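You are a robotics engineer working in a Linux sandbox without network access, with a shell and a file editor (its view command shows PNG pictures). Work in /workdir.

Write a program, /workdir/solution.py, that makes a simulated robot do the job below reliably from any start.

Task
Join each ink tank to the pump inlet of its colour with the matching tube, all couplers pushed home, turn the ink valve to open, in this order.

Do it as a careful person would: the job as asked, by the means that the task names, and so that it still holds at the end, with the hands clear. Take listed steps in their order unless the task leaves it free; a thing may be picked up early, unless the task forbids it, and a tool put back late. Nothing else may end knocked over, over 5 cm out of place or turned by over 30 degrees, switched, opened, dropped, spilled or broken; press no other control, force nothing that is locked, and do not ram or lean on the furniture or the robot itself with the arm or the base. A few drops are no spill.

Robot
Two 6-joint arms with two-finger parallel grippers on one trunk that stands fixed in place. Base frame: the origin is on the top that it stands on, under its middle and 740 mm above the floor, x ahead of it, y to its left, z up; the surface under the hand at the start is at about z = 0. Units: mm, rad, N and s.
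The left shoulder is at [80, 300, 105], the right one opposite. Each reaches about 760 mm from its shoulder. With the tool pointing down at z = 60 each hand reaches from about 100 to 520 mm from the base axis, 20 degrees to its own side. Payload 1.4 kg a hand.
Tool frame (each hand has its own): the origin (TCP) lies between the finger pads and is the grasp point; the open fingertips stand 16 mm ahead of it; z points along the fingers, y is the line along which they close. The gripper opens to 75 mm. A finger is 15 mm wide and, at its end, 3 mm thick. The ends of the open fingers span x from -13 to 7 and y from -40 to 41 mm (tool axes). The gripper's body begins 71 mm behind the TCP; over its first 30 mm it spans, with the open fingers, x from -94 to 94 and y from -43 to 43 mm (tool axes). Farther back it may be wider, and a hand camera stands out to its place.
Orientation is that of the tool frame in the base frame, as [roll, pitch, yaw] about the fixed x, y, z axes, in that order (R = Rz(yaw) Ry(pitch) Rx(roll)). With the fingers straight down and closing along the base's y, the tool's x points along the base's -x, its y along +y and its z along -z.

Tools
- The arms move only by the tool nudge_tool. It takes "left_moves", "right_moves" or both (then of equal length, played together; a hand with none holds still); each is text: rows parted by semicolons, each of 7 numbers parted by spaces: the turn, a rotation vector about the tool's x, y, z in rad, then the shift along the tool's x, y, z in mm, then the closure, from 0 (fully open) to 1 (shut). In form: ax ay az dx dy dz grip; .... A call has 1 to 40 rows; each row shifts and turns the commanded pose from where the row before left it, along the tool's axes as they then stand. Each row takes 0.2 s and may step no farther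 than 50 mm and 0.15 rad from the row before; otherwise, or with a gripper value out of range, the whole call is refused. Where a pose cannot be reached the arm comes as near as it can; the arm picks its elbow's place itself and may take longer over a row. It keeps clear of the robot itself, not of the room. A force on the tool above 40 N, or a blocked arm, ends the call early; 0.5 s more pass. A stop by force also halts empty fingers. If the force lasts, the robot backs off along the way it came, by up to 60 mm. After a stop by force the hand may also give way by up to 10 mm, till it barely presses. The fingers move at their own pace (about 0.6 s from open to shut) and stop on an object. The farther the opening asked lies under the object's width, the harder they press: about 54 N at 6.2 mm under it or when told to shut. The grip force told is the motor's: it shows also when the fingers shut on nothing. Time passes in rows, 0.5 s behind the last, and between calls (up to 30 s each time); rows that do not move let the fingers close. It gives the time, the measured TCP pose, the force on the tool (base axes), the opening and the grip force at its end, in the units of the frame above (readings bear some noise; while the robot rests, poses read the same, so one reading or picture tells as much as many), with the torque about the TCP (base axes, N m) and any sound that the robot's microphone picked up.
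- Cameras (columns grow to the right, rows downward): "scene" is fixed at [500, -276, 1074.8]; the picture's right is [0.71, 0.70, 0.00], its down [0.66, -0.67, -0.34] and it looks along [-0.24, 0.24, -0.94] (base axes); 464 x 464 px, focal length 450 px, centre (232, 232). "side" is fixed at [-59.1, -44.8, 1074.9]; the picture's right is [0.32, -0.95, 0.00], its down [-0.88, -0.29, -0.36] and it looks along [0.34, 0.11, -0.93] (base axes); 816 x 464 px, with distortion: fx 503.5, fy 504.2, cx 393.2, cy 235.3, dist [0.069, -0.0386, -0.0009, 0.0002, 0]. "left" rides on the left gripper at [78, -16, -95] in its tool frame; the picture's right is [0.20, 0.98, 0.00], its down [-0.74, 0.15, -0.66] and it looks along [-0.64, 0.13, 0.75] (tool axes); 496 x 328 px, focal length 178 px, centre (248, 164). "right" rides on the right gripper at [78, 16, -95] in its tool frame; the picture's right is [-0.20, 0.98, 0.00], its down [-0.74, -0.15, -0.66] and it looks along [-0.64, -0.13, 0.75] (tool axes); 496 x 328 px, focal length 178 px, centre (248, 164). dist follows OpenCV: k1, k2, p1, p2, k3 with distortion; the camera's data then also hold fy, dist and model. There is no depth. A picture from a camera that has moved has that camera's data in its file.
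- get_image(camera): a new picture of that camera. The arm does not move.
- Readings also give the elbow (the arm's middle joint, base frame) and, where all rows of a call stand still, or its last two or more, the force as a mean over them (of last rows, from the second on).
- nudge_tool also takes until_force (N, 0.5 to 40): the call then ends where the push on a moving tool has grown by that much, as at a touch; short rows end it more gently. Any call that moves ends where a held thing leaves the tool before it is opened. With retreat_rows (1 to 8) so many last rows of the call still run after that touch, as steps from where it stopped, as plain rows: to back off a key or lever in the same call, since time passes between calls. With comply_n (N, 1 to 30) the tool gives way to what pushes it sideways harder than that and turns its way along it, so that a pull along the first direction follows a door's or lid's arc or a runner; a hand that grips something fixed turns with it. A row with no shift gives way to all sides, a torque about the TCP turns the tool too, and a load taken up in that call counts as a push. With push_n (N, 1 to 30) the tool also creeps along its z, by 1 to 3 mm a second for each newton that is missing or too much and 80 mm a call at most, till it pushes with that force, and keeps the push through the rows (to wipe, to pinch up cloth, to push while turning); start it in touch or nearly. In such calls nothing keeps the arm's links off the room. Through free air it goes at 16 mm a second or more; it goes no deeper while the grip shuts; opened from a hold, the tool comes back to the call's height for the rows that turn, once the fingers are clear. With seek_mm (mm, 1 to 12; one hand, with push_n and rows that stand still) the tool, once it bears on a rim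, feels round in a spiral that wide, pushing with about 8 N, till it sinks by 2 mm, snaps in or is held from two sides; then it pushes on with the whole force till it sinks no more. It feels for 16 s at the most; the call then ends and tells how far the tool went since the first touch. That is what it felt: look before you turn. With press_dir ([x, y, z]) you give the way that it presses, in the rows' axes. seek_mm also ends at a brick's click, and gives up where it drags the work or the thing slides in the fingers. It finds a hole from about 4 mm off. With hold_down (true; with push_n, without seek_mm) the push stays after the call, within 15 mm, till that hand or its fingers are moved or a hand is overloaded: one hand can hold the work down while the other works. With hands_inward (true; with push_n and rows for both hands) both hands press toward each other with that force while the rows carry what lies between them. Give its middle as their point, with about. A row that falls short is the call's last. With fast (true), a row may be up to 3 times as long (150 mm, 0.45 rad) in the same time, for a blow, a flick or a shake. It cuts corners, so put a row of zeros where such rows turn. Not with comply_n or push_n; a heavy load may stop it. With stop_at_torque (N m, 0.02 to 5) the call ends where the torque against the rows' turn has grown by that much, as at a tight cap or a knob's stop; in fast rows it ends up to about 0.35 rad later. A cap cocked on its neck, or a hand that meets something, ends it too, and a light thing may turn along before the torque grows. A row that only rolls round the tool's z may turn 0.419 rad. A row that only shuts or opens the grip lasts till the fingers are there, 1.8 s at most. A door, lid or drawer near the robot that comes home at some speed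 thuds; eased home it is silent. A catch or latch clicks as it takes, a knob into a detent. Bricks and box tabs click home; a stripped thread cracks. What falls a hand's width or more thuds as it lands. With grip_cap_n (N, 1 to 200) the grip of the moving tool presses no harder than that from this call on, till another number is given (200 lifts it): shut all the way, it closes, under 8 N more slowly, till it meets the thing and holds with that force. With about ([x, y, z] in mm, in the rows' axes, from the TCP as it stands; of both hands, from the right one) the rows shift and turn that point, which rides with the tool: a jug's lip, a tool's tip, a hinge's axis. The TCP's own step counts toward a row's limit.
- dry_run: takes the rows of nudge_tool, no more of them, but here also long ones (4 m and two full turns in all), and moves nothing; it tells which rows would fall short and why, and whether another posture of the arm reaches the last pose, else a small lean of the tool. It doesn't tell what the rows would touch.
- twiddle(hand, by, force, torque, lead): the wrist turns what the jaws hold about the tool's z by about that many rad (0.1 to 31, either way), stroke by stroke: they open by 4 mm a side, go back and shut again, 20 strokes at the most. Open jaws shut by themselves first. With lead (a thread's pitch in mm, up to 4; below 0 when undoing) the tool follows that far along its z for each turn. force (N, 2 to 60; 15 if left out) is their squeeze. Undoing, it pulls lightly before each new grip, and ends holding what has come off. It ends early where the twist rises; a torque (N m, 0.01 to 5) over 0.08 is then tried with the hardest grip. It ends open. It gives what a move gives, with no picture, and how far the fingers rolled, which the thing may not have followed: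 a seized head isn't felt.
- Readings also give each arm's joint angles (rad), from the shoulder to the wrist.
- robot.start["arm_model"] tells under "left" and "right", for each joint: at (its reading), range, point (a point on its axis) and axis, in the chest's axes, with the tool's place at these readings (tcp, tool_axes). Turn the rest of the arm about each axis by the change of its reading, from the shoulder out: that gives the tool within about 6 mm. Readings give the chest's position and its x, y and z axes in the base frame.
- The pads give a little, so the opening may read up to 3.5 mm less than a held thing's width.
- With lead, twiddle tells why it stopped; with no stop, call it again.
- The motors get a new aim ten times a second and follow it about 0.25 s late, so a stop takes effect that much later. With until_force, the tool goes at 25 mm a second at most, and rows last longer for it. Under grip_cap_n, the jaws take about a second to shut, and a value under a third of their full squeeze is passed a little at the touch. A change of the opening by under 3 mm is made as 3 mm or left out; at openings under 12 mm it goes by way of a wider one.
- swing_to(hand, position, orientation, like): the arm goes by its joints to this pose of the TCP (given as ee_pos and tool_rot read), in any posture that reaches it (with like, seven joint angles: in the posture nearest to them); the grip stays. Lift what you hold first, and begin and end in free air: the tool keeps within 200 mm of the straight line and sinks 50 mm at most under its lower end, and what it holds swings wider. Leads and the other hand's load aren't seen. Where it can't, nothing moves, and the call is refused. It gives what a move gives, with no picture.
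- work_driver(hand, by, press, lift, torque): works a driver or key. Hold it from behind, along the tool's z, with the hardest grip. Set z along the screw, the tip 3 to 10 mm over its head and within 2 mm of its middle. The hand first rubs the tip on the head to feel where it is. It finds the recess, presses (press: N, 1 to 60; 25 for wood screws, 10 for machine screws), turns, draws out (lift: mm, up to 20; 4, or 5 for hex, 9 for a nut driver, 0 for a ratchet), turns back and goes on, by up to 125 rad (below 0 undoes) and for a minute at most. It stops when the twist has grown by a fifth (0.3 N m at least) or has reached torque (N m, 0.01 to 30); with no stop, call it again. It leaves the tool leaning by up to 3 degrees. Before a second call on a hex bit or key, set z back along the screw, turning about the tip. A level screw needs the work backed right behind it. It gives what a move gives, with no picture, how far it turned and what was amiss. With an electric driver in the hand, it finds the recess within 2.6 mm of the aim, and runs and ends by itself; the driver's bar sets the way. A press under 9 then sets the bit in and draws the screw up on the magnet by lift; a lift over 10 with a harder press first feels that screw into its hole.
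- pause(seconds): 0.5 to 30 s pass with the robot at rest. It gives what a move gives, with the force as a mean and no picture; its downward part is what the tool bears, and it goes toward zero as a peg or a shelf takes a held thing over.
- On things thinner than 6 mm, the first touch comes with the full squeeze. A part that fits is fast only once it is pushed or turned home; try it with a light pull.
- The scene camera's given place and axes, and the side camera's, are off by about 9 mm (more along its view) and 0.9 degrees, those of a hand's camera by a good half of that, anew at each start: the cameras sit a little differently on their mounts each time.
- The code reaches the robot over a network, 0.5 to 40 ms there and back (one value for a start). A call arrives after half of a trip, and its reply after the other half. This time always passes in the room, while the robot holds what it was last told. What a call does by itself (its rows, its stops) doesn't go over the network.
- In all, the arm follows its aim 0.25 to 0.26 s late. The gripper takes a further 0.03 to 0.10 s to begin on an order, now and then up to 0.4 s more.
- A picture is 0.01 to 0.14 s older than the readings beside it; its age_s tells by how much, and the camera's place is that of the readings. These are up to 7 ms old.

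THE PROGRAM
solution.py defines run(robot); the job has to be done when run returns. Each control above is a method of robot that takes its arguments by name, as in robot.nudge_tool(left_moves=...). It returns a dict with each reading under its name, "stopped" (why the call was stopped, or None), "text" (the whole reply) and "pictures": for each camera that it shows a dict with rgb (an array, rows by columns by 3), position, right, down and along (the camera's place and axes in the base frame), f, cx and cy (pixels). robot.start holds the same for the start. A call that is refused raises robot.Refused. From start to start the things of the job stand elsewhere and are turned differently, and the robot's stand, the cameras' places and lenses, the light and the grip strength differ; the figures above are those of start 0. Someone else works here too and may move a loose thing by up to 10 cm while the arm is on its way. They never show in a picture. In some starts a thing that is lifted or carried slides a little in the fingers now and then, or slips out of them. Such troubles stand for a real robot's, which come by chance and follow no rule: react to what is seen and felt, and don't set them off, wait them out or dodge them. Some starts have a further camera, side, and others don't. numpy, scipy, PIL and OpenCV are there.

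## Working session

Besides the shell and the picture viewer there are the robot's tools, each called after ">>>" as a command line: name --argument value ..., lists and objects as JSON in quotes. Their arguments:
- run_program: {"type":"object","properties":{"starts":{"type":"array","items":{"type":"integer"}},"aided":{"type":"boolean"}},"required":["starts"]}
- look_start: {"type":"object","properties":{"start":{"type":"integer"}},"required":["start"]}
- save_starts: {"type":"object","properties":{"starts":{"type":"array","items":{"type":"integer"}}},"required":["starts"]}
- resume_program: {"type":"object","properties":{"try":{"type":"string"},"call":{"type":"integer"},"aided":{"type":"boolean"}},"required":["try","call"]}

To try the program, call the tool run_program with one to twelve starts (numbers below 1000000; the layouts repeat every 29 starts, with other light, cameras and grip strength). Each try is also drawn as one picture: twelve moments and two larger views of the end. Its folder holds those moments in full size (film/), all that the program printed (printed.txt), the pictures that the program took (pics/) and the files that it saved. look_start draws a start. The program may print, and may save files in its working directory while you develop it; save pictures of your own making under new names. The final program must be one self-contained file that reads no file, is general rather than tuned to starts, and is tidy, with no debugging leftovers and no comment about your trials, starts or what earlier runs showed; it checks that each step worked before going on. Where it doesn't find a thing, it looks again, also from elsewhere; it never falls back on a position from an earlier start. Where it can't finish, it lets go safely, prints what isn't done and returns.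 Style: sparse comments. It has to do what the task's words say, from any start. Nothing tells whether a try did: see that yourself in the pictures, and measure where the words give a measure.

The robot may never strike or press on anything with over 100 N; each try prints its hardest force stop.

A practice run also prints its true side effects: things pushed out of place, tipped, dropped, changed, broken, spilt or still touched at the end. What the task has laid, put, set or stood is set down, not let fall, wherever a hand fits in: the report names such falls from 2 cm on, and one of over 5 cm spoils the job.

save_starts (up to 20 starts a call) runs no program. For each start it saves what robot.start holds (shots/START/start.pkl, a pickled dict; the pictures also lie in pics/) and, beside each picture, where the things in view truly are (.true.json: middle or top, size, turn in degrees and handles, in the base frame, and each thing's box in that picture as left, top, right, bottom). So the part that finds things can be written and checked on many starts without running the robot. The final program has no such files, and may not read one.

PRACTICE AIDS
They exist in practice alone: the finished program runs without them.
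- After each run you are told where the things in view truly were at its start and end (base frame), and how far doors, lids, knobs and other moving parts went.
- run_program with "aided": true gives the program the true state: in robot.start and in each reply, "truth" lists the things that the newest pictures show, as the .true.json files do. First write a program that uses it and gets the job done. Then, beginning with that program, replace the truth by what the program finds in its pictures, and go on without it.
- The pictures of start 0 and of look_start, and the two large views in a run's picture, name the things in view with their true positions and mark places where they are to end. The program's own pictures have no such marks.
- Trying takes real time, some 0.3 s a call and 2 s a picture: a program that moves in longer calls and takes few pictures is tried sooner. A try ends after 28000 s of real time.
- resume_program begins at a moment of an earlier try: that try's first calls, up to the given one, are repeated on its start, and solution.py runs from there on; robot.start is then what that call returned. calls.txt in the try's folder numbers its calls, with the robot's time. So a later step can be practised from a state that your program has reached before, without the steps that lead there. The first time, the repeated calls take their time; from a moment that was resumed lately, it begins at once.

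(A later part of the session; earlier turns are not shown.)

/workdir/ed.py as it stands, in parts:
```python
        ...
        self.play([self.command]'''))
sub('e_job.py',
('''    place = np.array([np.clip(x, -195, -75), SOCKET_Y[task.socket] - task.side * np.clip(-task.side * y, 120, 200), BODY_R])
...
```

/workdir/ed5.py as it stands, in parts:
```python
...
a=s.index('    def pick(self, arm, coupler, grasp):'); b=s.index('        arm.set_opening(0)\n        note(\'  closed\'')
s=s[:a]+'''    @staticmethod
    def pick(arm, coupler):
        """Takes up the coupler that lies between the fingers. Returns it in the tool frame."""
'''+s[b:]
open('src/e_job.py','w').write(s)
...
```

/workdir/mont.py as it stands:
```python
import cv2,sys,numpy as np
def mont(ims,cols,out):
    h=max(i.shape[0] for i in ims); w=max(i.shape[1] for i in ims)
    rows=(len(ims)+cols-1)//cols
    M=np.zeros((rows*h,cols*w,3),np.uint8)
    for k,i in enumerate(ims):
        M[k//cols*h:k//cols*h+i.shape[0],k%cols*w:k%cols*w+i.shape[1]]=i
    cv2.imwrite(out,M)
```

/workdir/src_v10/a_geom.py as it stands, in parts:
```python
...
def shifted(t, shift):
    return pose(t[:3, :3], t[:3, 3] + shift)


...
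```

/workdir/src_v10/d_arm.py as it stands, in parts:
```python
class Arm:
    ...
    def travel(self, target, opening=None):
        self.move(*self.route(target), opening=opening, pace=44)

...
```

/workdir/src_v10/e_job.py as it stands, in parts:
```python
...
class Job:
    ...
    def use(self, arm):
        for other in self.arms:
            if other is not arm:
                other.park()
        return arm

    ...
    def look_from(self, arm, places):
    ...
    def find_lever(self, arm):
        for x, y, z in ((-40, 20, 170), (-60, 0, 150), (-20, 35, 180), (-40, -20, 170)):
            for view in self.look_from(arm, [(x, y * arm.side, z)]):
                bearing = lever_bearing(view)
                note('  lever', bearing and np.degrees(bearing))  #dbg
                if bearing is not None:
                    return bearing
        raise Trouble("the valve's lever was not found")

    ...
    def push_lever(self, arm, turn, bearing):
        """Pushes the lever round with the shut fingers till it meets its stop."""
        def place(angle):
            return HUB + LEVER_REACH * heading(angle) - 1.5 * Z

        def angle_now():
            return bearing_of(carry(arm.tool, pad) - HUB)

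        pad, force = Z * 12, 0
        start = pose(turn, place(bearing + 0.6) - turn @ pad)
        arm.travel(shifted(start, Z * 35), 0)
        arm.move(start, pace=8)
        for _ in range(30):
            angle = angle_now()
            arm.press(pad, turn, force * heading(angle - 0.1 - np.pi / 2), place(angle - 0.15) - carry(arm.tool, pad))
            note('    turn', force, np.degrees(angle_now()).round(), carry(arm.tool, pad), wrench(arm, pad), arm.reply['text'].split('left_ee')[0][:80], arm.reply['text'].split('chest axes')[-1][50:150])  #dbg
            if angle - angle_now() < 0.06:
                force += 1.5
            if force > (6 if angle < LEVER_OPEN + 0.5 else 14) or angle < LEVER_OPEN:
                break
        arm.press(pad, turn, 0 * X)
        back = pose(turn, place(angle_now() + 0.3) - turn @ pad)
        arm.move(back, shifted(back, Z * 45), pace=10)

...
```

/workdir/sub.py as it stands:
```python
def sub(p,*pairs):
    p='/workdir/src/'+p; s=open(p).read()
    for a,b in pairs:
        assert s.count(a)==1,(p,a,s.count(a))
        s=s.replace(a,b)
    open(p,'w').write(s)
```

View /workdir/v/a.png

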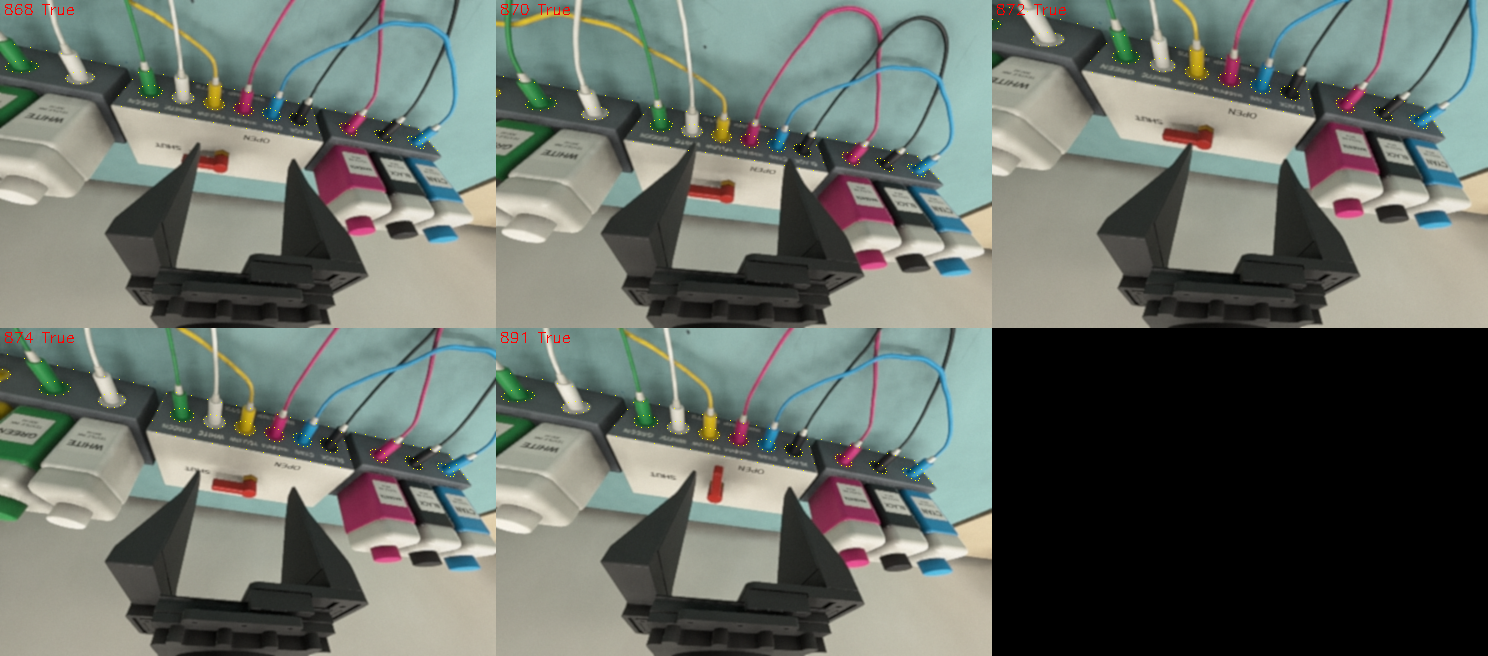

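```bash
cd /workdir && python3 - <<'E'
from sub import sub
sub('e_job.py',
('''        for x, y, z in ((-40, 20, 170), (-60, 0, 150), (-20, 35, 180), (-40, -20, 170)):
            for view in self.look_from(arm, [(x, y * arm.side, z)]):
''','''        places = ((-40, -20, 170), (-20, -35, 180), (-10, 0, 180), (-60, -20, 150), (-40, 20, 170))
        for looker, place in itertools.product(sorted(self.arms, key=lambda other: other is not arm), places):
            for view in self.look_from(looker, [place]):
'''),
('''        arm.travel(shifted(start, Z * 35), 0)
''','''        self.use(arm).travel(shifted(start, Z * 35), 0)
'''))
E
./build.sh; cat src/d_arm.py; cat rep.sh
```

```text
2208 solution.py


class Arm:
    """One arm: learns how its readings and its soft joints err, and moves in the panel frame."""

    def __init__(self, robot, name, panel):
        self.robot, self.name, self.side, self.panel = robot, name, SIDES[name], panel
        start = robot.start
        chest = pose(np.array(start["chest axes"]).T, start["chest position"])
        self.chain = Chain(start["arm_model"][name], chest)
        self.snapped = False
        self.read(start)
        self.mount = inv(self.chain.forward(self.q)) @ camera_pose(start["pictures"][name])
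        self.command, self.grip, self.parked = self.q.copy(), 0.0, True
        self.forget()

    def read(self, reply):
        self.opening = reply[self.name + "_opening"]
        self.squeeze = reply[self.name + "_finger_force"]  #dbg
        self.reply = reply  #dbg
        self.snapped |= "snap" in reply["text"]
        turn = Rotation.from_euler("xyz", reply[self.name + "_tool_rot"]).as_matrix()
        joints = np.array(reply[self.name + "_joint angles"])[self.chain.used]
        refined = self.chain.inverse(pose(turn, reply[self.name + "_ee_pos"]), joints)
        self.q = joints if refined is None else refined

    @staticmethod
    def panel_pose(model):
        return pose(rot(Z * model[8]), (PANEL_GUESS_X + model[6], model[7], 0))

    def predicted(self, q, model):
        return inv(self.panel_pose(model)) @ self.chain.forward(q + model[:6]) @ nudged(np.eye(4), model[9:])

    @property
    def tool(self):
        return nudged(self.predicted(self.q, self.model), self.local)

    @property
    def foot(self):
        return carry(inv(self.panel_pose(self.model)), self.chain.points[0] * [1, 1, 0])

    def elbow_room(self, q):
        """How far the hand is from its own arm's foot, column and upper arm, and from the robot's mast."""
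        tool, _, (foot, shoulder, elbow, *_) = self.chain.links(q)
        limbs = np.r_[np.linspace(foot * [1, 1, 0], shoulder, 6), np.linspace(shoulder, elbow, 14)]
        gaps = cdist(carry(tool, HAND_BALLS[:, :3] * [1, self.side, 1]), limbs).min(1) - HAND_BALLS[:, 3]
        hand = carry(tool, HAND)
        return min(gaps.min(), (abs(hand - limbs[0]) - FOOT_PLATE).max(1).min(), np.hypot(*hand.T[:2]).min() - MAST_R)

    def solve(self, target, q, margin):
        """The joint readings near q at which the tool would be at the target, or None."""
        seat = nudged(np.eye(4), self.model[9:])
        q = self.chain.inverse(self.panel_pose(self.model) @ nudged(target, -self.local) @ inv(seat),
                               q + self.model[:6], -0.6)
        if q is None:
            return None
        q = q - self.model[:6]
        return q if np.all((q > self.chain.low + margin) & (q < self.chain.high - margin)) else None

    def reaches(self, *targets):
        q = self.chain.zero
        for target in targets:
            q = self.solve(target, q, 0.06)
            if q is None or q[2] < LEAST_ELBOW or self.elbow_room(q) < 12:
                return False
        return True

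    def leant(self, position):
        """The tool pose at this place with the least lean that is in reach, or None."""
        for lean in np.arange(0, 0.9, 0.1):
            tool = tool_pose(position, 0, lean)
            if self.reaches(tool) and self.panel.clearance(tool) > 8:
                return tool
        return None

    def rows(self, commands):
        last, rows = self.chain.forward(self.command), []
        for command in commands:
            target = self.chain.forward(command)
            change = difference(target, last)
            count = int(max(np.linalg.norm(change[:3]) / 48, np.linalg.norm(change[3:]) / 0.145)) + 1
            for part in between(last, target, count):
                step, last = inv(last) @ part, part
                rows.append(" ".join(f"{v:.5f}" for v in (*rotvec(step[:3, :3]), *step[:3, 3], self.grip)))
        return rows

    def play(self, commands, free=True, **options):
        """Runs through these joint commands; free tells that nothing bears on the hand at the end."""
        rows, self.parked = self.rows(commands), False
        for first in range(0, len(rows), 40):
            reply = self.robot.nudge_tool(**{self.name + "_moves": ";".join(rows[first:first + 40])}, **options)
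            self.read(reply)
            if reply["stopped"] or "out of reach" in reply["text"]:
                self.command = self.q.copy()
                note('   STOP', reply['stopped'] or reply['text'][-300:], 'snap' in reply['text'], self.tool[:3, 3])  #dbg
                raise Stopped(f"the {self.name} arm was stopped: {reply['stopped'] or 'out of reach'}")
        self.command = commands[-1]
        if free:
            self.command = self.q + np.clip(self.command - self.q, -2.2 * DEAD_BAND, 2.2 * DEAD_BAND)

    def with_room(self, target, q):
        """Joint readings near q for the target, or for a place farther out if the hand would meet the robot there."""
        away = unit(unit((target[:3, 3] - self.foot) * [1, 1, 0]) + X)
        for distance in range(0, 100, 8):
            q = self.solve(shifted(target, distance * away), q, -0.4)
            if q is None or self.elbow_room(q) > 6:
                break
        return q

    def commands(self, targets, pace):
        """Joint commands along straight lines through the targets, ahead of them by the joints' friction."""
        last, poses, path = self.tool, [], [self.q]
        for target in targets:
            change = difference(target, last)
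            count = int(max(np.linalg.norm(change[:3]), np.linalg.norm(change[3:]) * 300) / pace) + 1
            poses, last = poses + between(last, target, count), target
        for part in poses:
            solved = self.with_room(part, path[-1])
            if solved is not None:
                path += list(np.linspace(path[-1], solved, int(abs(solved - path[-1]).max() / 0.3) + 2)[1:])
        if solved is None:
            raise Trouble(f"the {self.name} arm cannot reach that pose")
        lead, rest, commands = self.command - self.q, self.q, []
        for q in path[1:]:
            moving = abs(q - rest) > 0.002
            lead = np.where(moving, np.sign(q - rest) * DEAD_BAND, np.clip(lead, -DEAD_BAND, DEAD_BAND))
            commands.append(np.clip(q + lead, self.chain.low + 0.01, self.chain.high - 0.01))
            rest = np.where(moving, q, rest)
        return commands

    def move(self, *targets, opening=None, pace=35, free=True):
        commands = self.commands(targets, pace)
        if opening is not None:
            self.grip = 1 - opening / FULL_OPENING
        self.play(commands, free)

    def settle(self, target, miss=np.zeros(3)):
        """Eases to a pose near things, allowing for the expected miss, and corrects what is left of it."""
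        for _ in range(2):
            self.move(shifted(target, -miss), pace=8, free=False)
            left = (self.tool - target)[:3, 3]
            note('  at', dg(difference(self.tool, target)), self.reply[self.name + '_wrist_force'])  #dbg
            if np.linalg.norm(left) < 1.8:
                return
            miss = miss + np.clip(0.7 * left, -2.5, 2.5)

    def sweep(self, start, end):
        """Poses from one to another that swing round the arm's foot, as its joints do."""
        def polar(tool):
            x, y, z = tool[:3, 3] - self.foot
            bearing = np.arctan2(y, x)
            return np.array([bearing, wrapped(yaw_of(tool) - bearing), lean_of(tool), np.hypot(x, y), z])

        count, poses = int(abs(polar(end) - polar(start))[:2].max() / 0.5) + 2, []
        for bearing, turn, lean, radius, z in np.linspace(polar(start), polar(end), count)[1:-1]:
            x, y, _ = self.foot + radius * heading(bearing)
            poses.append(tool_pose((min(x, TRAVEL_X), y, z), bearing + turn, lean))
        return [start, *poses, end]

    def route(self, target):
        """Poses that lead up, across and on to the target, clear of the panel and the tubes."""
        def aloft(t, x):
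            return pose(t[:3, :3], (min(t[0, 3], x), t[1, 3], max(t[2, 3], TRAVEL_Z)))

        across = self.sweep(aloft(self.tool, TRAVEL_X), aloft(target, TRAVEL_X))
        return [aloft(self.tool, np.inf), *across, aloft(target, np.inf), target]

    def travel(self, target, opening=None):
        self.move(*self.route(target), opening=opening, pace=44)

    def clears_itself(self, *targets):
        try:
            rows = self.rows(self.commands(targets, 150))
        except Trouble:
            return False
        return "short" not in self.robot.dry_run(**{self.name + "_moves": ";".join(rows[:40])})["text"]

    def park(self):
        if not self.parked:
            self.travel(inv(self.panel_pose(self.model)) @ tool_pose((260, self.side * 430, 150), 0, 0.2))
            self.parked = True

    def set_opening(self, opening, squeeze=FULL_SQUEEZE):
        self.grip = max(1 - opening / FULL_OPENING, 0)
        self.play([self.command], free=False, grip_cap_n=squeeze)

    def press(self, point, turn, force, shift=0):
        """Pushes with a point of the tool frame, at its present place plus a shift, with the tool so turned."""
        q = self.solve(pose(turn, carry(self.tool, point) + shift - turn @ point), self.q, -0.1)
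        if q is None:
            raise Trouble(f"the {self.name} arm cannot push there")
        wrench = np.r_[force, np.cross(self.chain.forward(q)[:3, :3] @ point, force)]
        loaded = q + self.chain.jacobian(q).T @ wrench / STIFFNESS
        self.play(list(np.linspace(self.command, loaded, 4)[1:]), free=False)

    def picture(self):
        reply = self.robot.get_image(camera=self.name)
        self.snapped |= "snap" in reply["text"]
        view = View(reply["pictures"][self.name], self.tool @ self.mount, self.mount, self.opening)
        keep(self, view)  #dbg
        return view

    def learn(self, q, camera, information):
        """Refits joint offsets, the panel's place and the hand's seat to the sightings of the face."""
        spread = np.linalg.inv(information + np.diag(1 / (10 * MODEL_SPREAD) ** 2)) + np.diag(MODEL_SPREAD ** 2)
        self.sightings.append((q, camera, np.linalg.inv(np.linalg.cholesky(spread))))
        kept = self.sightings[:8] + self.sightings[8:][-12:]

        def cost(model):
            misses = [weight @ difference(self.predicted(q, model) @ self.mount, seen) for q, seen, weight in kept]
            return np.r_[softened(np.ravel(misses), 2.5), model / MODEL_PRIOR]

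        if len(kept) == 1:
            self.model[6:8] += (self.predicted(q, self.model) @ self.mount - camera)[:2, 3]
        self.model = least_squares(cost, self.model, x_scale=MODEL_PRIOR, max_nfev=8 if len(kept) < 8 else 3).x

    def register(self, view, q):
        """Corrects the view's camera pose from the face. Returns how many of the face's edges fit."""
        reaches = (6, 4, 2.5, 2) if len(self.sightings) >= 6 else (10, 6, 4, 2.5, 2)
        found = track_face(view, self.panel, MODEL_SPREAD * 7, reaches)
        view.tracked = bool(found)  #dbg
        if not found:
            return 0
        camera, information, edges = found
        self.learn(q, camera, information)
        expected = self.predicted(q, self.model) @ self.mount
        gain = np.linalg.solve(information + np.diag(1 / MODEL_SPREAD ** 2), information)
        view.camera = nudged(expected, gain @ difference(camera, expected))
        self.local = difference(view.tool, self.predicted(q, self.model))
        return edges

    def look(self):
        view = self.picture()
        self.register(view, self.q)
        return view

    def loaded_tool(self, force):
        """Where the tool is while a push bends the arm."""
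        view = self.picture()
        view.camera = shifted(view.camera, -force * BENDING)
        found = track_face(view, self.panel, MODEL_SPREAD * 2, (4, 2.5, 2))
        view.tracked = bool(found)  #dbg
        if found:
            view.camera = found[0]
        return view.tool

    def forget(self):
        self.model, self.local, self.sightings = np.zeros(15), np.zeros(6), []

    def register_all(self, shots, first, camera):
        """Learns the model afresh, from a guess at one view's camera pose. Returns each view's fitting edges."""
        self.forget()
        first.camera = camera
        edges = {first: self.register(first, shots[first])}
        for view in [*shots] * 2 if edges[first] else ():
            if not edges.get(view):
                view.camera = nudged(self.predicted(shots[view], self.model), self.local) @ self.mount
                edges[view] = self.register(view, shots[view])
        note('  guess', self.model[6:8], list(map(int, edges.values())))  #dbg
        return edges

    def calibrate(self, back, aside):
        """Finds the panel from several places. Returns the views that show its face."""
        self.forget()
        shots = {}
        for x, y, z, yaw, lean in FIRST_LOOKS:
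            self.move(tool_pose((x - back, self.side * (y + aside), z), self.side * yaw, lean), opening=FULL_OPENING)
            shots = {self.picture(): self.q, **shots}
        mount = find_mount([*shots], self.mount)
        self.mount = self.mount if mount is None else mount
        for view, q in shots.items():
            view.mount, view.camera = self.mount, self.predicted(q, self.model) @ self.mount
            view.hand = view.hand_mask()
        # The sockets repeat, so a single view can mislead: keep the guess that fits all views best.
        guesses = [(view, camera) for view in shots if (camera := find_face(view)) is not None]
        if not guesses:
            return []
        best = max(guesses, key=lambda guess: sum(self.register_all(shots, *guess).values()))
        return [view for view, edges in self.register_all(shots, *best).items() if edges]
#!/bin/bash
# rep.sh NNN : short report of a batch
for d in /workdir/runs/$1_start*; do echo "== $(basename $d) $(tail -n1 $d/out.txt) steps: $(grep -c 'STEP plug' $d/out.txt)p $(grep -c 'STEP shift' $d/out.txt)s $(grep -c 'STEP drag' $d/out.txt)d $(grep -c REST $d/out.txt)r touches $(grep -c ' touch ' $d/out.txt)"; grep "TROUBLE\|STOP\|FAILED\|Error" $d/out.txt | cut -c1-130; grep " seat " $d/out.txt | awk '{printf "%s%s ", $5, ($6>0?"*":"")}'; grep " lever " $d/out.txt | awk '{printf "L%.0f ", $3}'; echo; done
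```

>>> run_program --starts '[72,74,75,76,77,78,79,80,81,93,69,73]'

```text
start 72: the program ran to its end; ended at 1043 s after 799 calls; force stops 0; side effects: none; picture: runs/039_start72/film.png
truly, at the start (base frame, mm): magenta ink tube middle [224.0, 298.0, 3.0]; magenta coupler middle [324.0, 333.0, 8.0], turned -89.0 degrees; magenta coupler middle [325.0, 269.0, 8.0], turned -89.0 degrees; cyan ink tube middle [189.0, 177.0, 3.0]; cyan coupler middle [294.0, 190.0, 8.0], turned -100.0 degrees; cyan coupler middle [283.0, 127.0, 8.0], turned -100.0 degrees; white ink tube middle [281.0, 137.0, 3.0]; white coupler middle [381.0, 102.0, 8.0], turned -127.0 degrees; white coupler middle [343.0, 51.0, 8.0], turned -127.0 degrees; black ink tube middle [234.0, -12.0, 4.0]; black coupler middle [340.0, -5.0, 8.0], turned -104.0 degrees; black coupler middle [324.0, -69.0, 8.0], turned -104.0 degrees; yellow ink tube middle [307.0, -83.0, 3.0]; yellow coupler middle [411.0, -104.0, 8.0], turned -119.0 degrees; yellow coupler middle [379.0, -160.0, 8.0], turned -119.0 degrees; green ink tube middle [241.0, -337.0, 3.0]
truly, at the end (base frame, mm): magenta ink tube middle [331.0, 89.0, 23.0]; magenta coupler middle [422.0, 170.0, 45.0], turned -89.0 degrees; magenta coupler middle [422.0, 10.0, 45.0], turned -91.0 degrees; cyan ink tube middle [345.0, 168.0, 29.0]; cyan coupler middle [422.0, 290.0, 45.0], turned -89.0 degrees; cyan coupler middle [422.0, 50.0, 45.0], turned -91.0 degrees; white ink tube middle [327.0, -125.0, 24.0]; white coupler middle [422.0, -70.0, 45.0], turned -90.0 degrees; white coupler middle [422.0, -190.0, 45.0], turned -90.0 degrees; black ink tube middle [328.0, 162.0, 25.0]; black coupler middle [422.0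, 230.0, 45.0], turned -90.0 degrees; black coupler middle [422.0, 90.0, 45.0], turned -91.0 degrees; yellow ink tube middle [359.0, -169.0, 34.0]; yellow coupler middle [422.0, -30.0, 45.0], turned -89.0 degrees; yellow coupler middle [422.0, -309.0, 45.0], turned -92.0 degrees; green ink tube middle [329.0, -179.0, 22.0]

start 74: the program ran to its end; ended at 995 s after 772 calls; force stops 0; side effects: none; picture: runs/039_start74/film.png
truly, at the start (base frame, mm): magenta ink tube middle [142.0, 104.0, 3.0]; magenta coupler middle [239.0, 146.0, 8.0], turned -84.0 degrees; magenta coupler middle [246.0, 83.0, 8.0], turned -84.0 degrees; cyan ink tube middle [161.0, -50.0, 3.0]; cyan coupler middle [245.0, 14.0, 8.0], turned -70.0 degrees; cyan coupler middle [267.0, -46.0, 8.0], turned -70.0 degrees; white ink tube middle [294.0, -17.0, 5.0]; white coupler middle [402.0, 13.0, 8.0], turned -115.0 degrees; white coupler middle [374.0, -45.0, 7.0], turned -115.0 degrees; black ink tube middle [225.0, -155.0, 3.0]; black coupler middle [331.0, -149.0, 8.0], turned -104.0 degrees; black coupler middle [315.0, -211.0, 8.0], turned -104.0 degrees; yellow ink tube middle [264.0, -287.0, 3.0]; yellow coupler middle [369.0, -270.0, 8.0], turned -98.0 degrees; yellow coupler middle [359.0, -333.0, 8.0], turned -98.0 degrees; green ink tube middle [273.0, -420.0, 3.0]
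truly, at the end (base frame, mm): magenta ink tube middle [331.0, -12.0, 23.0]; magenta coupler middle [422.0, 70.0, 45.0], turned -90.0 degrees; magenta coupler middle [422.0, -90.0, 45.0], turned -90.0 degrees; cyan ink tube middle [347.0, 71.0, 25.0]; cyan coupler middle [422.0, 190.0, 45.0], turned -90.0 degrees; cyan coupler middle [422.0, -50.0, 45.0], turned -91.0 degrees; white ink tube middle [333.0, -256.0, 27.0]; white coupler middle [422.0, -170.0, 45.0], turned -90.0 degrees; white coupler middle [422.0, -290.0, 45.0], turned -90.0 degrees; black ink tube middle [328.0, 63.0, 24.0]; black coupler middle [422.0, 130.0, 45.0], turned -90.0 degrees; black coupler middle [422.0, -10.0, 45.0], turned -90.0 degrees; yellow ink tube middle [361.0, -270.0, 32.0]; yellow coupler middle [422.0, -130.0, 45.0], turned -89.0 degrees; yellow coupler middle [422.0, -410.0, 45.0], turned -91.0 degrees; green ink tube middle [328.0, -278.0, 23.0]
Trying again: the white coupler does not go in.

start 75: the program ran to its end; ended at 957 s after 737 calls; force stops 0; side effects: none; picture: runs/039_start75/film.png
truly, at the start (base frame, mm): magenta ink tube middle [213.0, 335.0, 3.0]; magenta coupler middle [317.0, 317.0, 8.0], turned -117.0 degrees; magenta coupler middle [288.0, 261.0, 8.0], turned -117.0 degrees; cyan ink tube middle [243.0, 163.0, 3.0]; cyan coupler middle [339.0, 207.0, 8.0], turned -83.0 degrees; cyan coupler middle [346.0, 143.0, 8.0], turned -83.0 degrees; white ink tube middle [245.0, 12.0, 3.0]; white coupler middle [339.0, 60.0, 8.0], turned -81.0 degrees; white coupler middle [349.0, -4.0, 8.0], turned -81.0 degrees; black ink tube middle [220.0, -85.0, 3.0]; black coupler middle [322.0, -56.0, 8.0], turned -92.0 degrees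; black coupler middle [320.0, -120.0, 8.0], turned -92.0 degrees; yellow ink tube middle [291.0, -170.0, 3.0]; yellow coupler middle [394.0, -148.0, 8.0], turned -96.0 degrees; yellow coupler middle [388.0, -212.0, 8.0], turned -96.0 degrees; green ink tube middle [189.0, -281.0, 3.0]
truly, at the end (base frame, mm): magenta ink tube middle [330.0, 89.0, 26.0]; magenta coupler middle [422.0, 170.0, 45.0], turned -90.0 degrees; magenta coupler middle [422.0, 10.0, 45.0], turned -90.0 degrees; cyan ink tube middle [347.0, 169.0, 26.0]; cyan coupler middle [422.0, 290.0, 45.0], turned -90.0 degrees; cyan coupler middle [422.0, 50.0, 45.0], turned -90.0 degrees; white ink tube middle [326.0, -132.0, 24.0]; white coupler middle [422.0, -70.0, 45.0], turned -90.0 degrees; white coupler middle [422.0, -190.0, 45.0], turned -90.0 degrees; black ink tube middle [328.0, 161.0, 24.0]; black coupler middle [422.0, 230.0, 45.0], turned -90.0 degrees; black coupler middle [422.0, 90.0, 45.0], turned -90.0 degrees; yellow ink tube middle [361.0, -168.0, 33.0]; yellow coupler middle [422.0, -30.0, 45.0], turned -89.0 degrees; yellow coupler middle [422.0, -310.0, 45.0], turned -90.0 degrees; green ink tube middle [328.0, -179.0, 24.0]
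Trying again: the black tube is not where it was seen.
Trying again: the yellow coupler has turned in the fingers.

start 76: the program ran to its end; ended at 827 s after 653 calls; force stops 0; side effects: none; picture: runs/039_start76/film.png
truly, at the start (base frame, mm): magenta ink tube middle [169.0, 321.0, 3.0]; magenta coupler middle [273.0, 299.0, 8.0], turned -120.0 degrees; magenta coupler middle [241.0, 243.0, 8.0], turned -120.0 degrees; cyan ink tube middle [256.0, 106.0, 3.0]; cyan coupler middle [329.0, 183.0, 8.0], turned -61.0 degrees; cyan coupler middle [358.0, 126.0, 8.0], turned -59.0 degrees; white ink tube middle [217.0, 34.0, 6.0]; white coupler middle [312.0, 83.0, 7.0], turned -80.0 degrees; white coupler middle [323.0, 18.0, 8.0], turned -80.0 degrees; black ink tube middle [278.0, -31.0, 3.0]; black coupler middle [381.0, -52.0, 8.0], turned -119.0 degrees; black coupler middle [351.0, -108.0, 8.0], turned -119.0 degrees; yellow ink tube middle [268.0, -227.0, 3.0]; yellow coupler middle [359.0, -173.0, 8.0], turned -77.0 degrees; yellow coupler middle [373.0, -235.0, 8.0], turned -77.0 degrees; green ink tube middle [268.0, -378.0, 3.0]
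truly, at the end (base frame, mm): magenta ink tube middle [330.0, 88.0, 23.0]; magenta coupler middle [422.0, 169.0, 45.0], turned -88.0 degrees; magenta coupler middle [422.0, 10.0, 45.0], turned -90.0 degrees; cyan ink tube middle [347.0, 171.0, 26.0]; cyan coupler middle [422.0, 290.0, 45.0], turned -90.0 degrees; cyan coupler middle [422.0, 50.0, 45.0], turned -90.0 degrees; white ink tube middle [326.0, -131.0, 24.0]; white coupler middle [422.0, -70.0, 45.0], turned -90.0 degrees; white coupler middle [422.0, -190.0, 45.0], turned -90.0 degrees; black ink tube middle [328.0, 161.0, 24.0]; black coupler middle [422.0, 230.0, 45.0], turned -90.0 degrees; black coupler middle [422.0, 90.0, 45.0], turned -90.0 degrees; yellow ink tube middle [361.0, -170.0, 32.0]; yellow coupler middle [422.0, -30.0, 45.0], turned -89.0 degrees; yellow coupler middle [422.0, -310.0, 45.0], turned -91.0 degrees; green ink tube middle [328.0, -179.0, 25.0]
Trying again: the left hand does not hold the coupler.

start 77: the program ran to its end; ended at 1517 s after 1139 calls; force stops 0; side effects: none; picture: runs/039_start77/film.png
truly, at the start (base frame, mm): magenta ink tube middle [257.0, 356.0, 3.0]; magenta coupler middle [359.0, 386.0, 8.0], turned -92.0 degrees; magenta coupler middle [357.0, 322.0, 8.0], turned -92.0 degrees; cyan ink tube middle [279.0, 184.0, 3.0]; cyan coupler middle [384.0, 199.0, 8.0], turned -99.0 degrees; cyan coupler middle [374.0, 136.0, 8.0], turned -99.0 degrees; white ink tube middle [239.0, 37.0, 3.0]; white coupler middle [337.0, 76.0, 8.0], turned -86.0 degrees; white coupler middle [342.0, 12.0, 8.0], turned -86.0 degrees; black ink tube middle [243.0, -91.0, 3.0]; black coupler middle [331.0, -32.0, 8.0], turned -74.0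 degrees; black coupler middle [349.0, -93.0, 8.0], turned -74.0 degrees; yellow ink tube middle [234.0, -215.0, 3.0]; yellow coupler middle [329.0, -167.0, 8.0], turned -81.0 degrees; yellow coupler middle [339.0, -230.0, 8.0], turned -81.0 degrees; green ink tube middle [228.0, -327.0, 3.0]
truly, at the end (base frame, mm): magenta ink tube middle [331.0, 87.0, 23.0]; magenta coupler middle [422.0, 170.0, 45.0], turned -90.0 degrees; magenta coupler middle [422.0, 10.0, 45.0], turned -90.0 degrees; cyan ink tube middle [347.0, 169.0, 26.0]; cyan coupler middle [422.0, 290.0, 45.0], turned -90.0 degrees; cyan coupler middle [422.0, 50.0, 45.0], turned -90.0 degrees; white ink tube middle [346.0, -150.0, 26.0]; white coupler middle [422.0, -70.0, 45.0], turned 90.0 degrees; white coupler middle [422.0, -190.0, 44.0], turned 92.0 degrees; black ink tube middle [348.0, 187.0, 34.0]; black coupler middle [422.0, 230.0, 45.0], turned 88.0 degrees; black coupler middle [422.0, 91.0, 45.0], turned -93.0 degrees; yellow ink tube middle [361.0, -171.0, 32.0]; yellow coupler middle [422.0, -30.0, 45.0], turned -89.0 degrees; yellow coupler middle [422.0, -310.0, 45.0], turned -90.0 degrees; green ink tube middle [328.0, -183.0, 29.0]

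start 78: the program ran to its end; ended at 838 s after 639 calls; force stops 0; side effects: none; picture: runs/039_start78/film.png
truly, at the start (base frame, mm): magenta ink tube middle [172.0, 318.0, 3.0]; magenta coupler middle [277.0, 303.0, 8.0], turned -116.0 degrees; magenta coupler middle [249.0, 245.0, 8.0], turned -116.0 degrees; cyan ink tube middle [220.0, 203.0, 3.0]; cyan coupler middle [323.0, 239.0, 8.0], turned -95.0 degrees; cyan coupler middle [317.0, 175.0, 8.0], turned -95.0 degrees; white ink tube middle [254.0, 36.0, 3.0]; white coupler middle [342.0, 95.0, 8.0], turned -74.0 degrees; white coupler middle [360.0, 34.0, 8.0], turned -74.0 degrees; black ink tube middle [269.0, -62.0, 3.0]; black coupler middle [368.0, -23.0, 8.0], turned -86.0 degrees; black coupler middle [373.0, -87.0, 8.0], turned -86.0 degrees; yellow ink tube middle [212.0, -247.0, 3.0]; yellow coupler middle [282.0, -167.0, 8.0], turned -59.0 degrees; yellow coupler middle [315.0, -222.0, 8.0], turned -59.0 degrees; green ink tube middle [244.0, -393.0, 3.0]
truly, at the end (base frame, mm): magenta ink tube middle [330.0, 89.0, 22.0]; magenta coupler middle [422.0, 170.0, 44.0], turned -91.0 degrees; magenta coupler middle [422.0, 10.0, 45.0], turned -90.0 degrees; cyan ink tube middle [347.0, 167.0, 26.0]; cyan coupler middle [422.0, 290.0, 45.0], turned -89.0 degrees; cyan coupler middle [422.0, 50.0, 45.0], turned -91.0 degrees; white ink tube middle [326.0, -132.0, 24.0]; white coupler middle [422.0, -70.0, 45.0], turned -89.0 degrees; white coupler middle [422.0, -190.0, 45.0], turned -90.0 degrees; black ink tube middle [328.0, 161.0, 24.0]; black coupler middle [422.0, 230.0, 45.0], turned -90.0 degrees; black coupler middle [422.0, 90.0, 45.0], turned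 -90.0 degrees; yellow ink tube middle [361.0, -170.0, 32.0]; yellow coupler middle [422.0, -30.0, 45.0], turned -90.0 degrees; yellow coupler middle [422.0, -310.0, 45.0], turned -90.0 degrees; green ink tube middle [327.0, -179.0, 27.0]

start 79: the program ran to its end; ended at 760 s after 595 calls; force stops 0; side effects: none; picture: runs/039_start79/film.png
truly, at the start (base frame, mm): magenta ink tube middle [279.0, 261.0, 3.0]; magenta coupler middle [341.0, 347.0, 8.0], turned -54.0 degrees; magenta coupler middle [379.0, 295.0, 8.0], turned -54.0 degrees; cyan ink tube middle [211.0, 163.0, 3.0]; cyan coupler middle [306.0, 209.0, 8.0], turned -82.0 degrees; cyan coupler middle [315.0, 145.0, 8.0], turned -82.0 degrees; white ink tube middle [223.0, 69.0, 3.0]; white coupler middle [328.0, 62.0, 8.0], turned -111.0 degrees; white coupler middle [305.0, 3.0, 8.0], turned -111.0 degrees; black ink tube middle [214.0, -73.0, 3.0]; black coupler middle [317.0, -50.0, 8.0], turned -95.0 degrees; black coupler middle [312.0, -113.0, 8.0], turned -95.0 degrees; yellow ink tube middle [278.0, -187.0, 3.0]; yellow coupler middle [377.0, -149.0, 8.0], turned -87.0 degrees; yellow coupler middle [380.0, -213.0, 8.0], turned -87.0 degrees; green ink tube middle [253.0, -369.0, 3.0]
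truly, at the end (base frame, mm): magenta ink tube middle [330.0, 88.0, 23.0]; magenta coupler middle [422.0, 170.0, 45.0], turned -89.0 degrees; magenta coupler middle [422.0, 10.0, 45.0], turned -90.0 degrees; cyan ink tube middle [347.0, 171.0, 27.0]; cyan coupler middle [422.0, 290.0, 45.0], turned -90.0 degrees; cyan coupler middle [422.0, 50.0, 45.0], turned -91.0 degrees; white ink tube middle [326.0, -131.0, 23.0]; white coupler middle [422.0, -70.0, 45.0], turned -89.0 degrees; white coupler middle [422.0, -190.0, 44.0], turned -90.0 degrees; black ink tube middle [328.0, 162.0, 24.0]; black coupler middle [422.0, 230.0, 45.0], turned -90.0 degrees; black coupler middle [422.0, 90.0, 45.0], turned -91.0 degrees; yellow ink tube middle [362.0, -170.0, 31.0]; yellow coupler middle [422.0, -30.0, 45.0], turned -89.0 degrees; yellow coupler middle [422.0, -310.0, 45.0], turned -90.0 degrees; green ink tube middle [327.0, -179.0, 25.0]

start 80: the program ran to its end; ended at 952 s after 735 calls; force stops 0; side effects: none; picture: runs/039_start80/film.png
truly, at the start (base frame, mm): magenta ink tube middle [202.0, 354.0, 3.0]; magenta coupler middle [302.0, 318.0, 8.0], turned -128.0 degrees; magenta coupler middle [263.0, 267.0, 8.0], turned -128.0 degrees; cyan ink tube middle [240.0, 185.0, 3.0]; cyan coupler middle [344.0, 201.0, 8.0], turned -99.0 degrees; cyan coupler middle [334.0, 138.0, 8.0], turned -99.0 degrees; white ink tube middle [282.0, 16.0, 3.0]; white coupler middle [366.0, 81.0, 8.0], turned -70.0 degrees; white coupler middle [388.0, 21.0, 8.0], turned -70.0 degrees; black ink tube middle [288.0, -104.0, 3.0]; black coupler middle [385.0, -60.0, 8.0], turned -83.0 degrees; black coupler middle [392.0, -124.0, 8.0],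 turned -83.0 degrees; yellow ink tube middle [253.0, -210.0, 3.0]; yellow coupler middle [357.0, -190.0, 8.0], turned -97.0 degrees; yellow coupler middle [350.0, -253.0, 8.0], turned -97.0 degrees; green ink tube middle [277.0, -342.0, 3.0]
truly, at the end (base frame, mm): magenta ink tube middle [331.0, 88.0, 23.0]; magenta coupler middle [422.0, 170.0, 45.0], turned -89.0 degrees; magenta coupler middle [422.0, 10.0, 45.0], turned -90.0 degrees; cyan ink tube middle [347.0, 169.0, 25.0]; cyan coupler middle [422.0, 290.0, 45.0], turned -90.0 degrees; cyan coupler middle [422.0, 50.0, 45.0], turned -90.0 degrees; white ink tube middle [326.0, -132.0, 24.0]; white coupler middle [422.0, -70.0, 45.0], turned -90.0 degrees; white coupler middle [422.0, -190.0, 45.0], turned -90.0 degrees; black ink tube middle [328.0, 162.0, 24.0]; black coupler middle [422.0, 230.0, 45.0], turned -90.0 degrees; black coupler middle [422.0, 90.0, 44.0], turned -90.0 degrees; yellow ink tube middle [362.0, -170.0, 31.0]; yellow coupler middle [422.0, -30.0, 45.0], turned -90.0 degrees; yellow coupler middle [422.0, -310.0, 45.0], turned -90.0 degrees; green ink tube middle [328.0, -178.0, 24.0]

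start 81: the program ran to its end; ended at 971 s after 765 calls; force stops 0; side effects: none; picture: runs/039_start81/film.png
truly, at the start (base frame, mm): magenta ink tube middle [260.0, 275.0, 3.0]; magenta coupler middle [338.0, 347.0, 8.0], turned -65.0 degrees; magenta coupler middle [365.0, 289.0, 8.0], turned -65.0 degrees; cyan ink tube middle [183.0, 106.0, 3.0]; cyan coupler middle [262.0, 177.0, 8.0], turned -66.0 degrees; cyan coupler middle [288.0, 119.0, 8.0], turned -66.0 degrees; white ink tube middle [285.0, 32.0, 3.0]; white coupler middle [363.0, 104.0, 8.0], turned -65.0 degrees; white coupler middle [390.0, 46.0, 8.0], turned -65.0 degrees; black ink tube middle [265.0, -99.0, 3.0]; black coupler middle [335.0, -20.0, 8.0], turned -59.0 degrees; black coupler middle [368.0, -75.0, 8.0], turned -59.0 degrees; yellow ink tube middle [204.0, -145.0, 5.0]; yellow coupler middle [309.0, -131.0, 7.0], turned -99.0 degrees; yellow coupler middle [298.0, -193.0, 7.0], turned -100.0 degrees; green ink tube middle [258.0, -273.0, 3.0]
truly, at the end (base frame, mm): magenta ink tube middle [331.0, 89.0, 23.0]; magenta coupler middle [422.0, 170.0, 45.0], turned -91.0 degrees; magenta coupler middle [422.0, 10.0, 45.0], turned -90.0 degrees; cyan ink tube middle [347.0, 171.0, 27.0]; cyan coupler middle [422.0, 290.0, 45.0], turned -90.0 degrees; cyan coupler middle [422.0, 50.0, 45.0], turned -91.0 degrees; white ink tube middle [326.0, -130.0, 24.0]; white coupler middle [422.0, -70.0, 45.0], turned -90.0 degrees; white coupler middle [422.0, -190.0, 45.0], turned -90.0 degrees; black ink tube middle [328.0, 162.0, 24.0]; black coupler middle [422.0, 230.0, 44.0], turned -90.0 degrees; black coupler middle [422.0, 90.0, 45.0], turned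 -90.0 degrees; yellow ink tube middle [361.0, -170.0, 32.0]; yellow coupler middle [422.0, -30.0, 45.0], turned -89.0 degrees; yellow coupler middle [422.0, -310.0, 45.0], turned -90.0 degrees; green ink tube middle [327.0, -178.0, 25.0]
Trying again: the left hand does not hold the coupler.

start 93: the program ran to its end; ended at 939 s after 727 calls; force stops 0; side effects: none; picture: runs/039_start93/film.png
truly, at the start (base frame, mm): magenta ink tube middle [249.0, 356.0, 3.0]; magenta coupler middle [338.0, 414.0, 8.0], turned -75.0 degrees; magenta coupler middle [355.0, 352.0, 8.0], turned -75.0 degrees; cyan ink tube middle [264.0, 277.0, 4.0]; cyan coupler middle [372.0, 297.0, 7.0], turned -92.0 degrees; cyan coupler middle [356.0, 245.0, 7.0], turned -91.0 degrees; white ink tube middle [282.0, 198.0, 3.0]; white coupler middle [388.0, 190.0, 8.0], turned -110.0 degrees; white coupler middle [364.0, 131.0, 8.0], turned -112.0 degrees; black ink tube middle [264.0, 58.0, 3.0]; black coupler middle [369.0, 50.0, 8.0], turned -112.0 degrees; black coupler middle [345.0, -10.0, 8.0], turned -112.0 degrees; yellow ink tube middle [213.0, -81.0, 3.0]; yellow coupler middle [318.0, -68.0, 8.0], turned -100.0 degrees; yellow coupler middle [307.0, -130.0, 8.0], turned -100.0 degrees; green ink tube middle [262.0, -217.0, 3.0]
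truly, at the end (base frame, mm): magenta ink tube middle [332.0, 199.0, 27.0]; magenta coupler middle [422.0, 270.0, 45.0], turned -91.0 degrees; magenta coupler middle [422.0, 110.0, 45.0], turned -90.0 degrees; cyan ink tube middle [347.0, 268.0, 26.0]; cyan coupler middle [422.0, 390.0, 45.0], turned -89.0 degrees; cyan coupler middle [422.0, 150.0, 45.0], turned -90.0 degrees; white ink tube middle [326.0, -30.0, 24.0]; white coupler middle [422.0, 30.0, 45.0], turned -90.0 degrees; white coupler middle [422.0, -90.0, 45.0], turned -90.0 degrees; black ink tube middle [328.0, 261.0, 24.0]; black coupler middle [422.0, 330.0, 45.0], turned -90.0 degrees; black coupler middle [422.0, 190.0, 45.0], turned -90.0 degrees; yellow ink tube middle [361.0, -70.0, 32.0]; yellow coupler middle [422.0, 70.0, 45.0], turned -89.0 degrees; yellow coupler middle [422.0, -210.0, 45.0], turned -91.0 degrees; green ink tube middle [327.0, -78.0, 26.0]

start 69: the program ran to its end; ended at 1240 s after 962 calls; force stops 0; side effects: none; picture: runs/039_start69/film.png
truly, at the start (base frame, mm): magenta ink tube middle [282.0, 422.0, 3.0]; magenta coupler middle [388.0, 422.0, 8.0], turned -108.0 degrees; magenta coupler middle [368.0, 361.0, 8.0], turned -108.0 degrees; cyan ink tube middle [242.0, 278.0, 3.0]; cyan coupler middle [347.0, 263.0, 8.0], turned -116.0 degrees; cyan coupler middle [319.0, 206.0, 8.0], turned -116.0 degrees; white ink tube middle [261.0, 56.0, 3.0]; white coupler middle [336.0, 131.0, 8.0], turned -63.0 degrees; white coupler middle [365.0, 74.0, 8.0], turned -63.0 degrees; black ink tube middle [228.0, -32.0, 4.0]; black coupler middle [323.0, 18.0, 7.0], turned -79.0 degrees; black coupler middle [331.0, -44.0, 7.0], turned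 -81.0 degrees; yellow ink tube middle [219.0, -107.0, 5.0]; yellow coupler middle [319.0, -101.0, 8.0], turned -106.0 degrees; yellow coupler middle [315.0, -163.0, 7.0], turned -103.0 degrees; green ink tube middle [288.0, -299.0, 3.0]
truly, at the end (base frame, mm): magenta ink tube middle [331.0, 138.0, 23.0]; magenta coupler middle [422.0, 220.0, 45.0], turned -88.0 degrees; magenta coupler middle [422.0, 60.0, 45.0], turned -90.0 degrees; cyan ink tube middle [347.0, 219.0, 26.0]; cyan coupler middle [422.0, 340.0, 45.0], turned -89.0 degrees; cyan coupler middle [422.0, 100.0, 45.0], turned -91.0 degrees; white ink tube middle [325.0, -81.0, 27.0]; white coupler middle [422.0, -20.0, 45.0], turned -89.0 degrees; white coupler middle [422.0, -140.0, 45.0], turned -90.0 degrees; black ink tube middle [328.0, 214.0, 25.0]; black coupler middle [422.0, 280.0, 45.0], turned -90.0 degrees; black coupler middle [422.0, 140.0, 46.0], turned -93.0 degrees; yellow ink tube middle [359.0, -121.0, 36.0]; yellow coupler middle [422.0, 19.0, 46.0], turned -88.0 degrees; yellow coupler middle [422.0, -260.0, 45.0], turned -91.0 degrees; green ink tube middle [328.0, -129.0, 22.0]
Trying again: the black coupler does not go in.
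Trying again: the black coupler does not go in.

start 73: the program ran to its end; ended at 948 s after 708 calls; force stops 0; side effects: none; picture: runs/039_start73/film.png
truly, at the start (base frame, mm): magenta ink tube middle [293.0, 326.0, 3.0]; magenta coupler middle [392.0, 363.0, 8.0], turned -87.0 degrees; magenta coupler middle [395.0, 299.0, 8.0], turned -87.0 degrees; cyan ink tube middle [271.0, 154.0, 4.0]; cyan coupler middle [356.0, 224.0, 7.0], turned -66.0 degrees; cyan coupler middle [371.0, 166.0, 7.0], turned -66.0 degrees; white ink tube middle [274.0, 72.0, 5.0]; white coupler middle [378.0, 72.0, 7.0], turned -104.0 degrees; white coupler middle [362.0, 12.0, 7.0], turned -110.0 degrees; black ink tube middle [258.0, -70.0, 3.0]; black coupler middle [364.0, -59.0, 8.0], turned -101.0 degrees; black coupler middle [351.0, -121.0, 8.0], turned -101.0 degrees; yellow ink tube middle [222.0, -193.0, 3.0]; yellow coupler middle [324.0, -165.0, 8.0], turned -92.0 degrees; yellow coupler middle [322.0, -229.0, 8.0], turned -92.0 degrees; green ink tube middle [208.0, -350.0, 3.0]
truly, at the end (base frame, mm): magenta ink tube middle [329.0, 89.0, 27.0]; magenta coupler middle [422.0, 170.0, 45.0], turned -90.0 degrees; magenta coupler middle [422.0, 10.0, 45.0], turned -90.0 degrees; cyan ink tube middle [347.0, 169.0, 26.0]; cyan coupler middle [422.0, 290.0, 45.0], turned -90.0 degrees; cyan coupler middle [422.0, 50.0, 45.0], turned -90.0 degrees; white ink tube middle [327.0, -129.0, 23.0]; white coupler middle [422.0, -70.0, 45.0], turned -89.0 degrees; white coupler middle [422.0, -190.0, 45.0], turned -90.0 degrees; black ink tube middle [328.0, 162.0, 24.0]; black coupler middle [422.0, 230.0, 45.0], turned -90.0 degrees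; black coupler middle [422.0, 90.0, 45.0], turned -90.0 degrees; yellow ink tube middle [361.0, -170.0, 32.0]; yellow coupler middle [422.0, -30.0, 45.0], turned -89.0 degrees; yellow coupler middle [422.0, -310.0, 45.0], turned -90.0 degrees; green ink tube middle [328.0, -179.0, 26.0]
```

```bash
cd /workdir && ./rep.sh 039 && python3 - <<'E'
import glob,cv2
from mont import mont
ds=sorted(glob.glob('runs/039_start*'))
mont([cv2.imread(sorted(glob.glob(d+'/film/*'))[-1]) for d in ds],4,'v/a.png')
print(ds)
E
```

```text
== 039_start69 [962] END 2047 cpu 90 MB 343 steps: 14p 0s 3d 3r touches 39
[530]    STOP stopped in row 3 (left hand): the arm was blocked; the commanded pose is now the measured one True [-36.7 177.7  54.
[672] TROUBLE the black coupler does not go in
[753] TROUBLE the black coupler does not go in
-1.5 -1.5 -1.25 -1.5 -1.5 -1.0 -2.0 -0.5 -1.25 0.25* -1.0 -0.5* L-89 L-180 
== 039_start72 [799] END 1707 cpu 83 MB 248 steps: 12p 0s 5d 4r touches 21
-1.25 -0.5 -1.25 -1.25 -1.5 -0.5 -1.0 -0.75 -0.75 -0.5 -1.75* -0.25 L-89 L-180 
== 039_start73 [708] END 1526 cpu 81 MB 248 steps: 12p 1s 3d 2r touches 13
-1.0 -0.75 -0.75 -1.25 -1.25 -1.0 -1.0 -1.25 -1.5 -0.5 -0.5 -1.25 L-89 L-180 
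== 039_start74 [772] END 1671 cpu 80 MB 248 steps: 13p 0s 3d 3r touches 22
[345] TROUBLE the white coupler does not go in
-1.0 -1.25 -0.5 -0.5 -1.0 -0.5 -0.75 0.0 -1.0 -1.0 -0.75 -2.5 L-89 L-180 
== 039_start75 [737] END 1597 cpu 77 MB 247 steps: 13p 1s 3d 2r touches 19
[51] TROUBLE the black tube is not where it was seen
[327] TROUBLE the yellow coupler has turned in the fingers
-1.25 -1.0 -0.25 -1.5 -1.0 -1.3 -0.75 -0.5 -0.25 -0.25 -1.75 -1.5 L-89 L-180 
== 039_start76 [653] END 1348 cpu 68 MB 247 steps: 13p 0s 2d 3r touches 15
[451] TROUBLE the left hand does not hold the coupler
-1.75 -1.5 -0.75 -1.5 -1.5 -1.25 -0.75 -0.75 -1.0 -1.0 -1.75* -0.75 L-88 L-180 
== 039_start77 [1139] END 2376 cpu 136 MB 339 steps: 12p 3s 10d 3r touches 16
-1.0 -0.5 -1.0 -0.25 -1.5 -1.5 -1.5 -2.0 -0.25 0.25* -1.5 -1.0 L-89 L-180 
== 039_start78 [639] END 1332 cpu 62 MB 252 steps: 12p 0s 1d 2r touches 15
-1.25 -1.75* 1.5* -1.0 -1.25 -1.5 -0.5 -1.0 -1.0 -1.25 -1.0 -0.75 L-89 L-180 
== 039_start79 [595] END 1210 cpu 67 MB 247 steps: 12p 0s 2d 0r touches 12
-1.5 -1.25 -0.5 -1.5 -1.75 -1.5 -1.25 -1.25 -1.0 -0.5* -1.25 -1.25 L-89 L-180 
== 039_start80 [735] END 1575 cpu 84 MB 250 steps: 12p 0s 4d 5r touches 14
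-1.25 -1.25 0.0 0.0 -1.5 -1.5 -1.75* -2.0 -1.5 -0.25 -0.75 -0.25 L-89 L-181 
== 039_start81 [765] END 1616 cpu 78 MB 248 steps: 13p 0s 3d 4r touches 22
[528] TROUBLE the left hand does not hold the coupler
-1.0 -0.25 -0.5 -1.5 -1.5 -1.0* -1.0 -1.0 -1.0 -0.25 -0.5 -0.75 L-89 L-180 
== 039_start93 [727] END 1547 cpu 83 MB 246 steps: 12p 1s 4d 1r touches 15
-1.5* -1.25 -0.75 -1.25 -1.0 -0.5 -1.5 -0.75* -1.5 -0.75 -0.75 -0.5 L-89 L-180 
['runs/039_start69', 'runs/039_start72', 'runs/039_start73', 'runs/039_start74', 'runs/039_start75', 'runs/039_start76', 'runs/039_start77', 'runs/039_start78', 'runs/039_start79', 'runs/039_start80', 'runs/039_start81', 'runs/039_start93']
```

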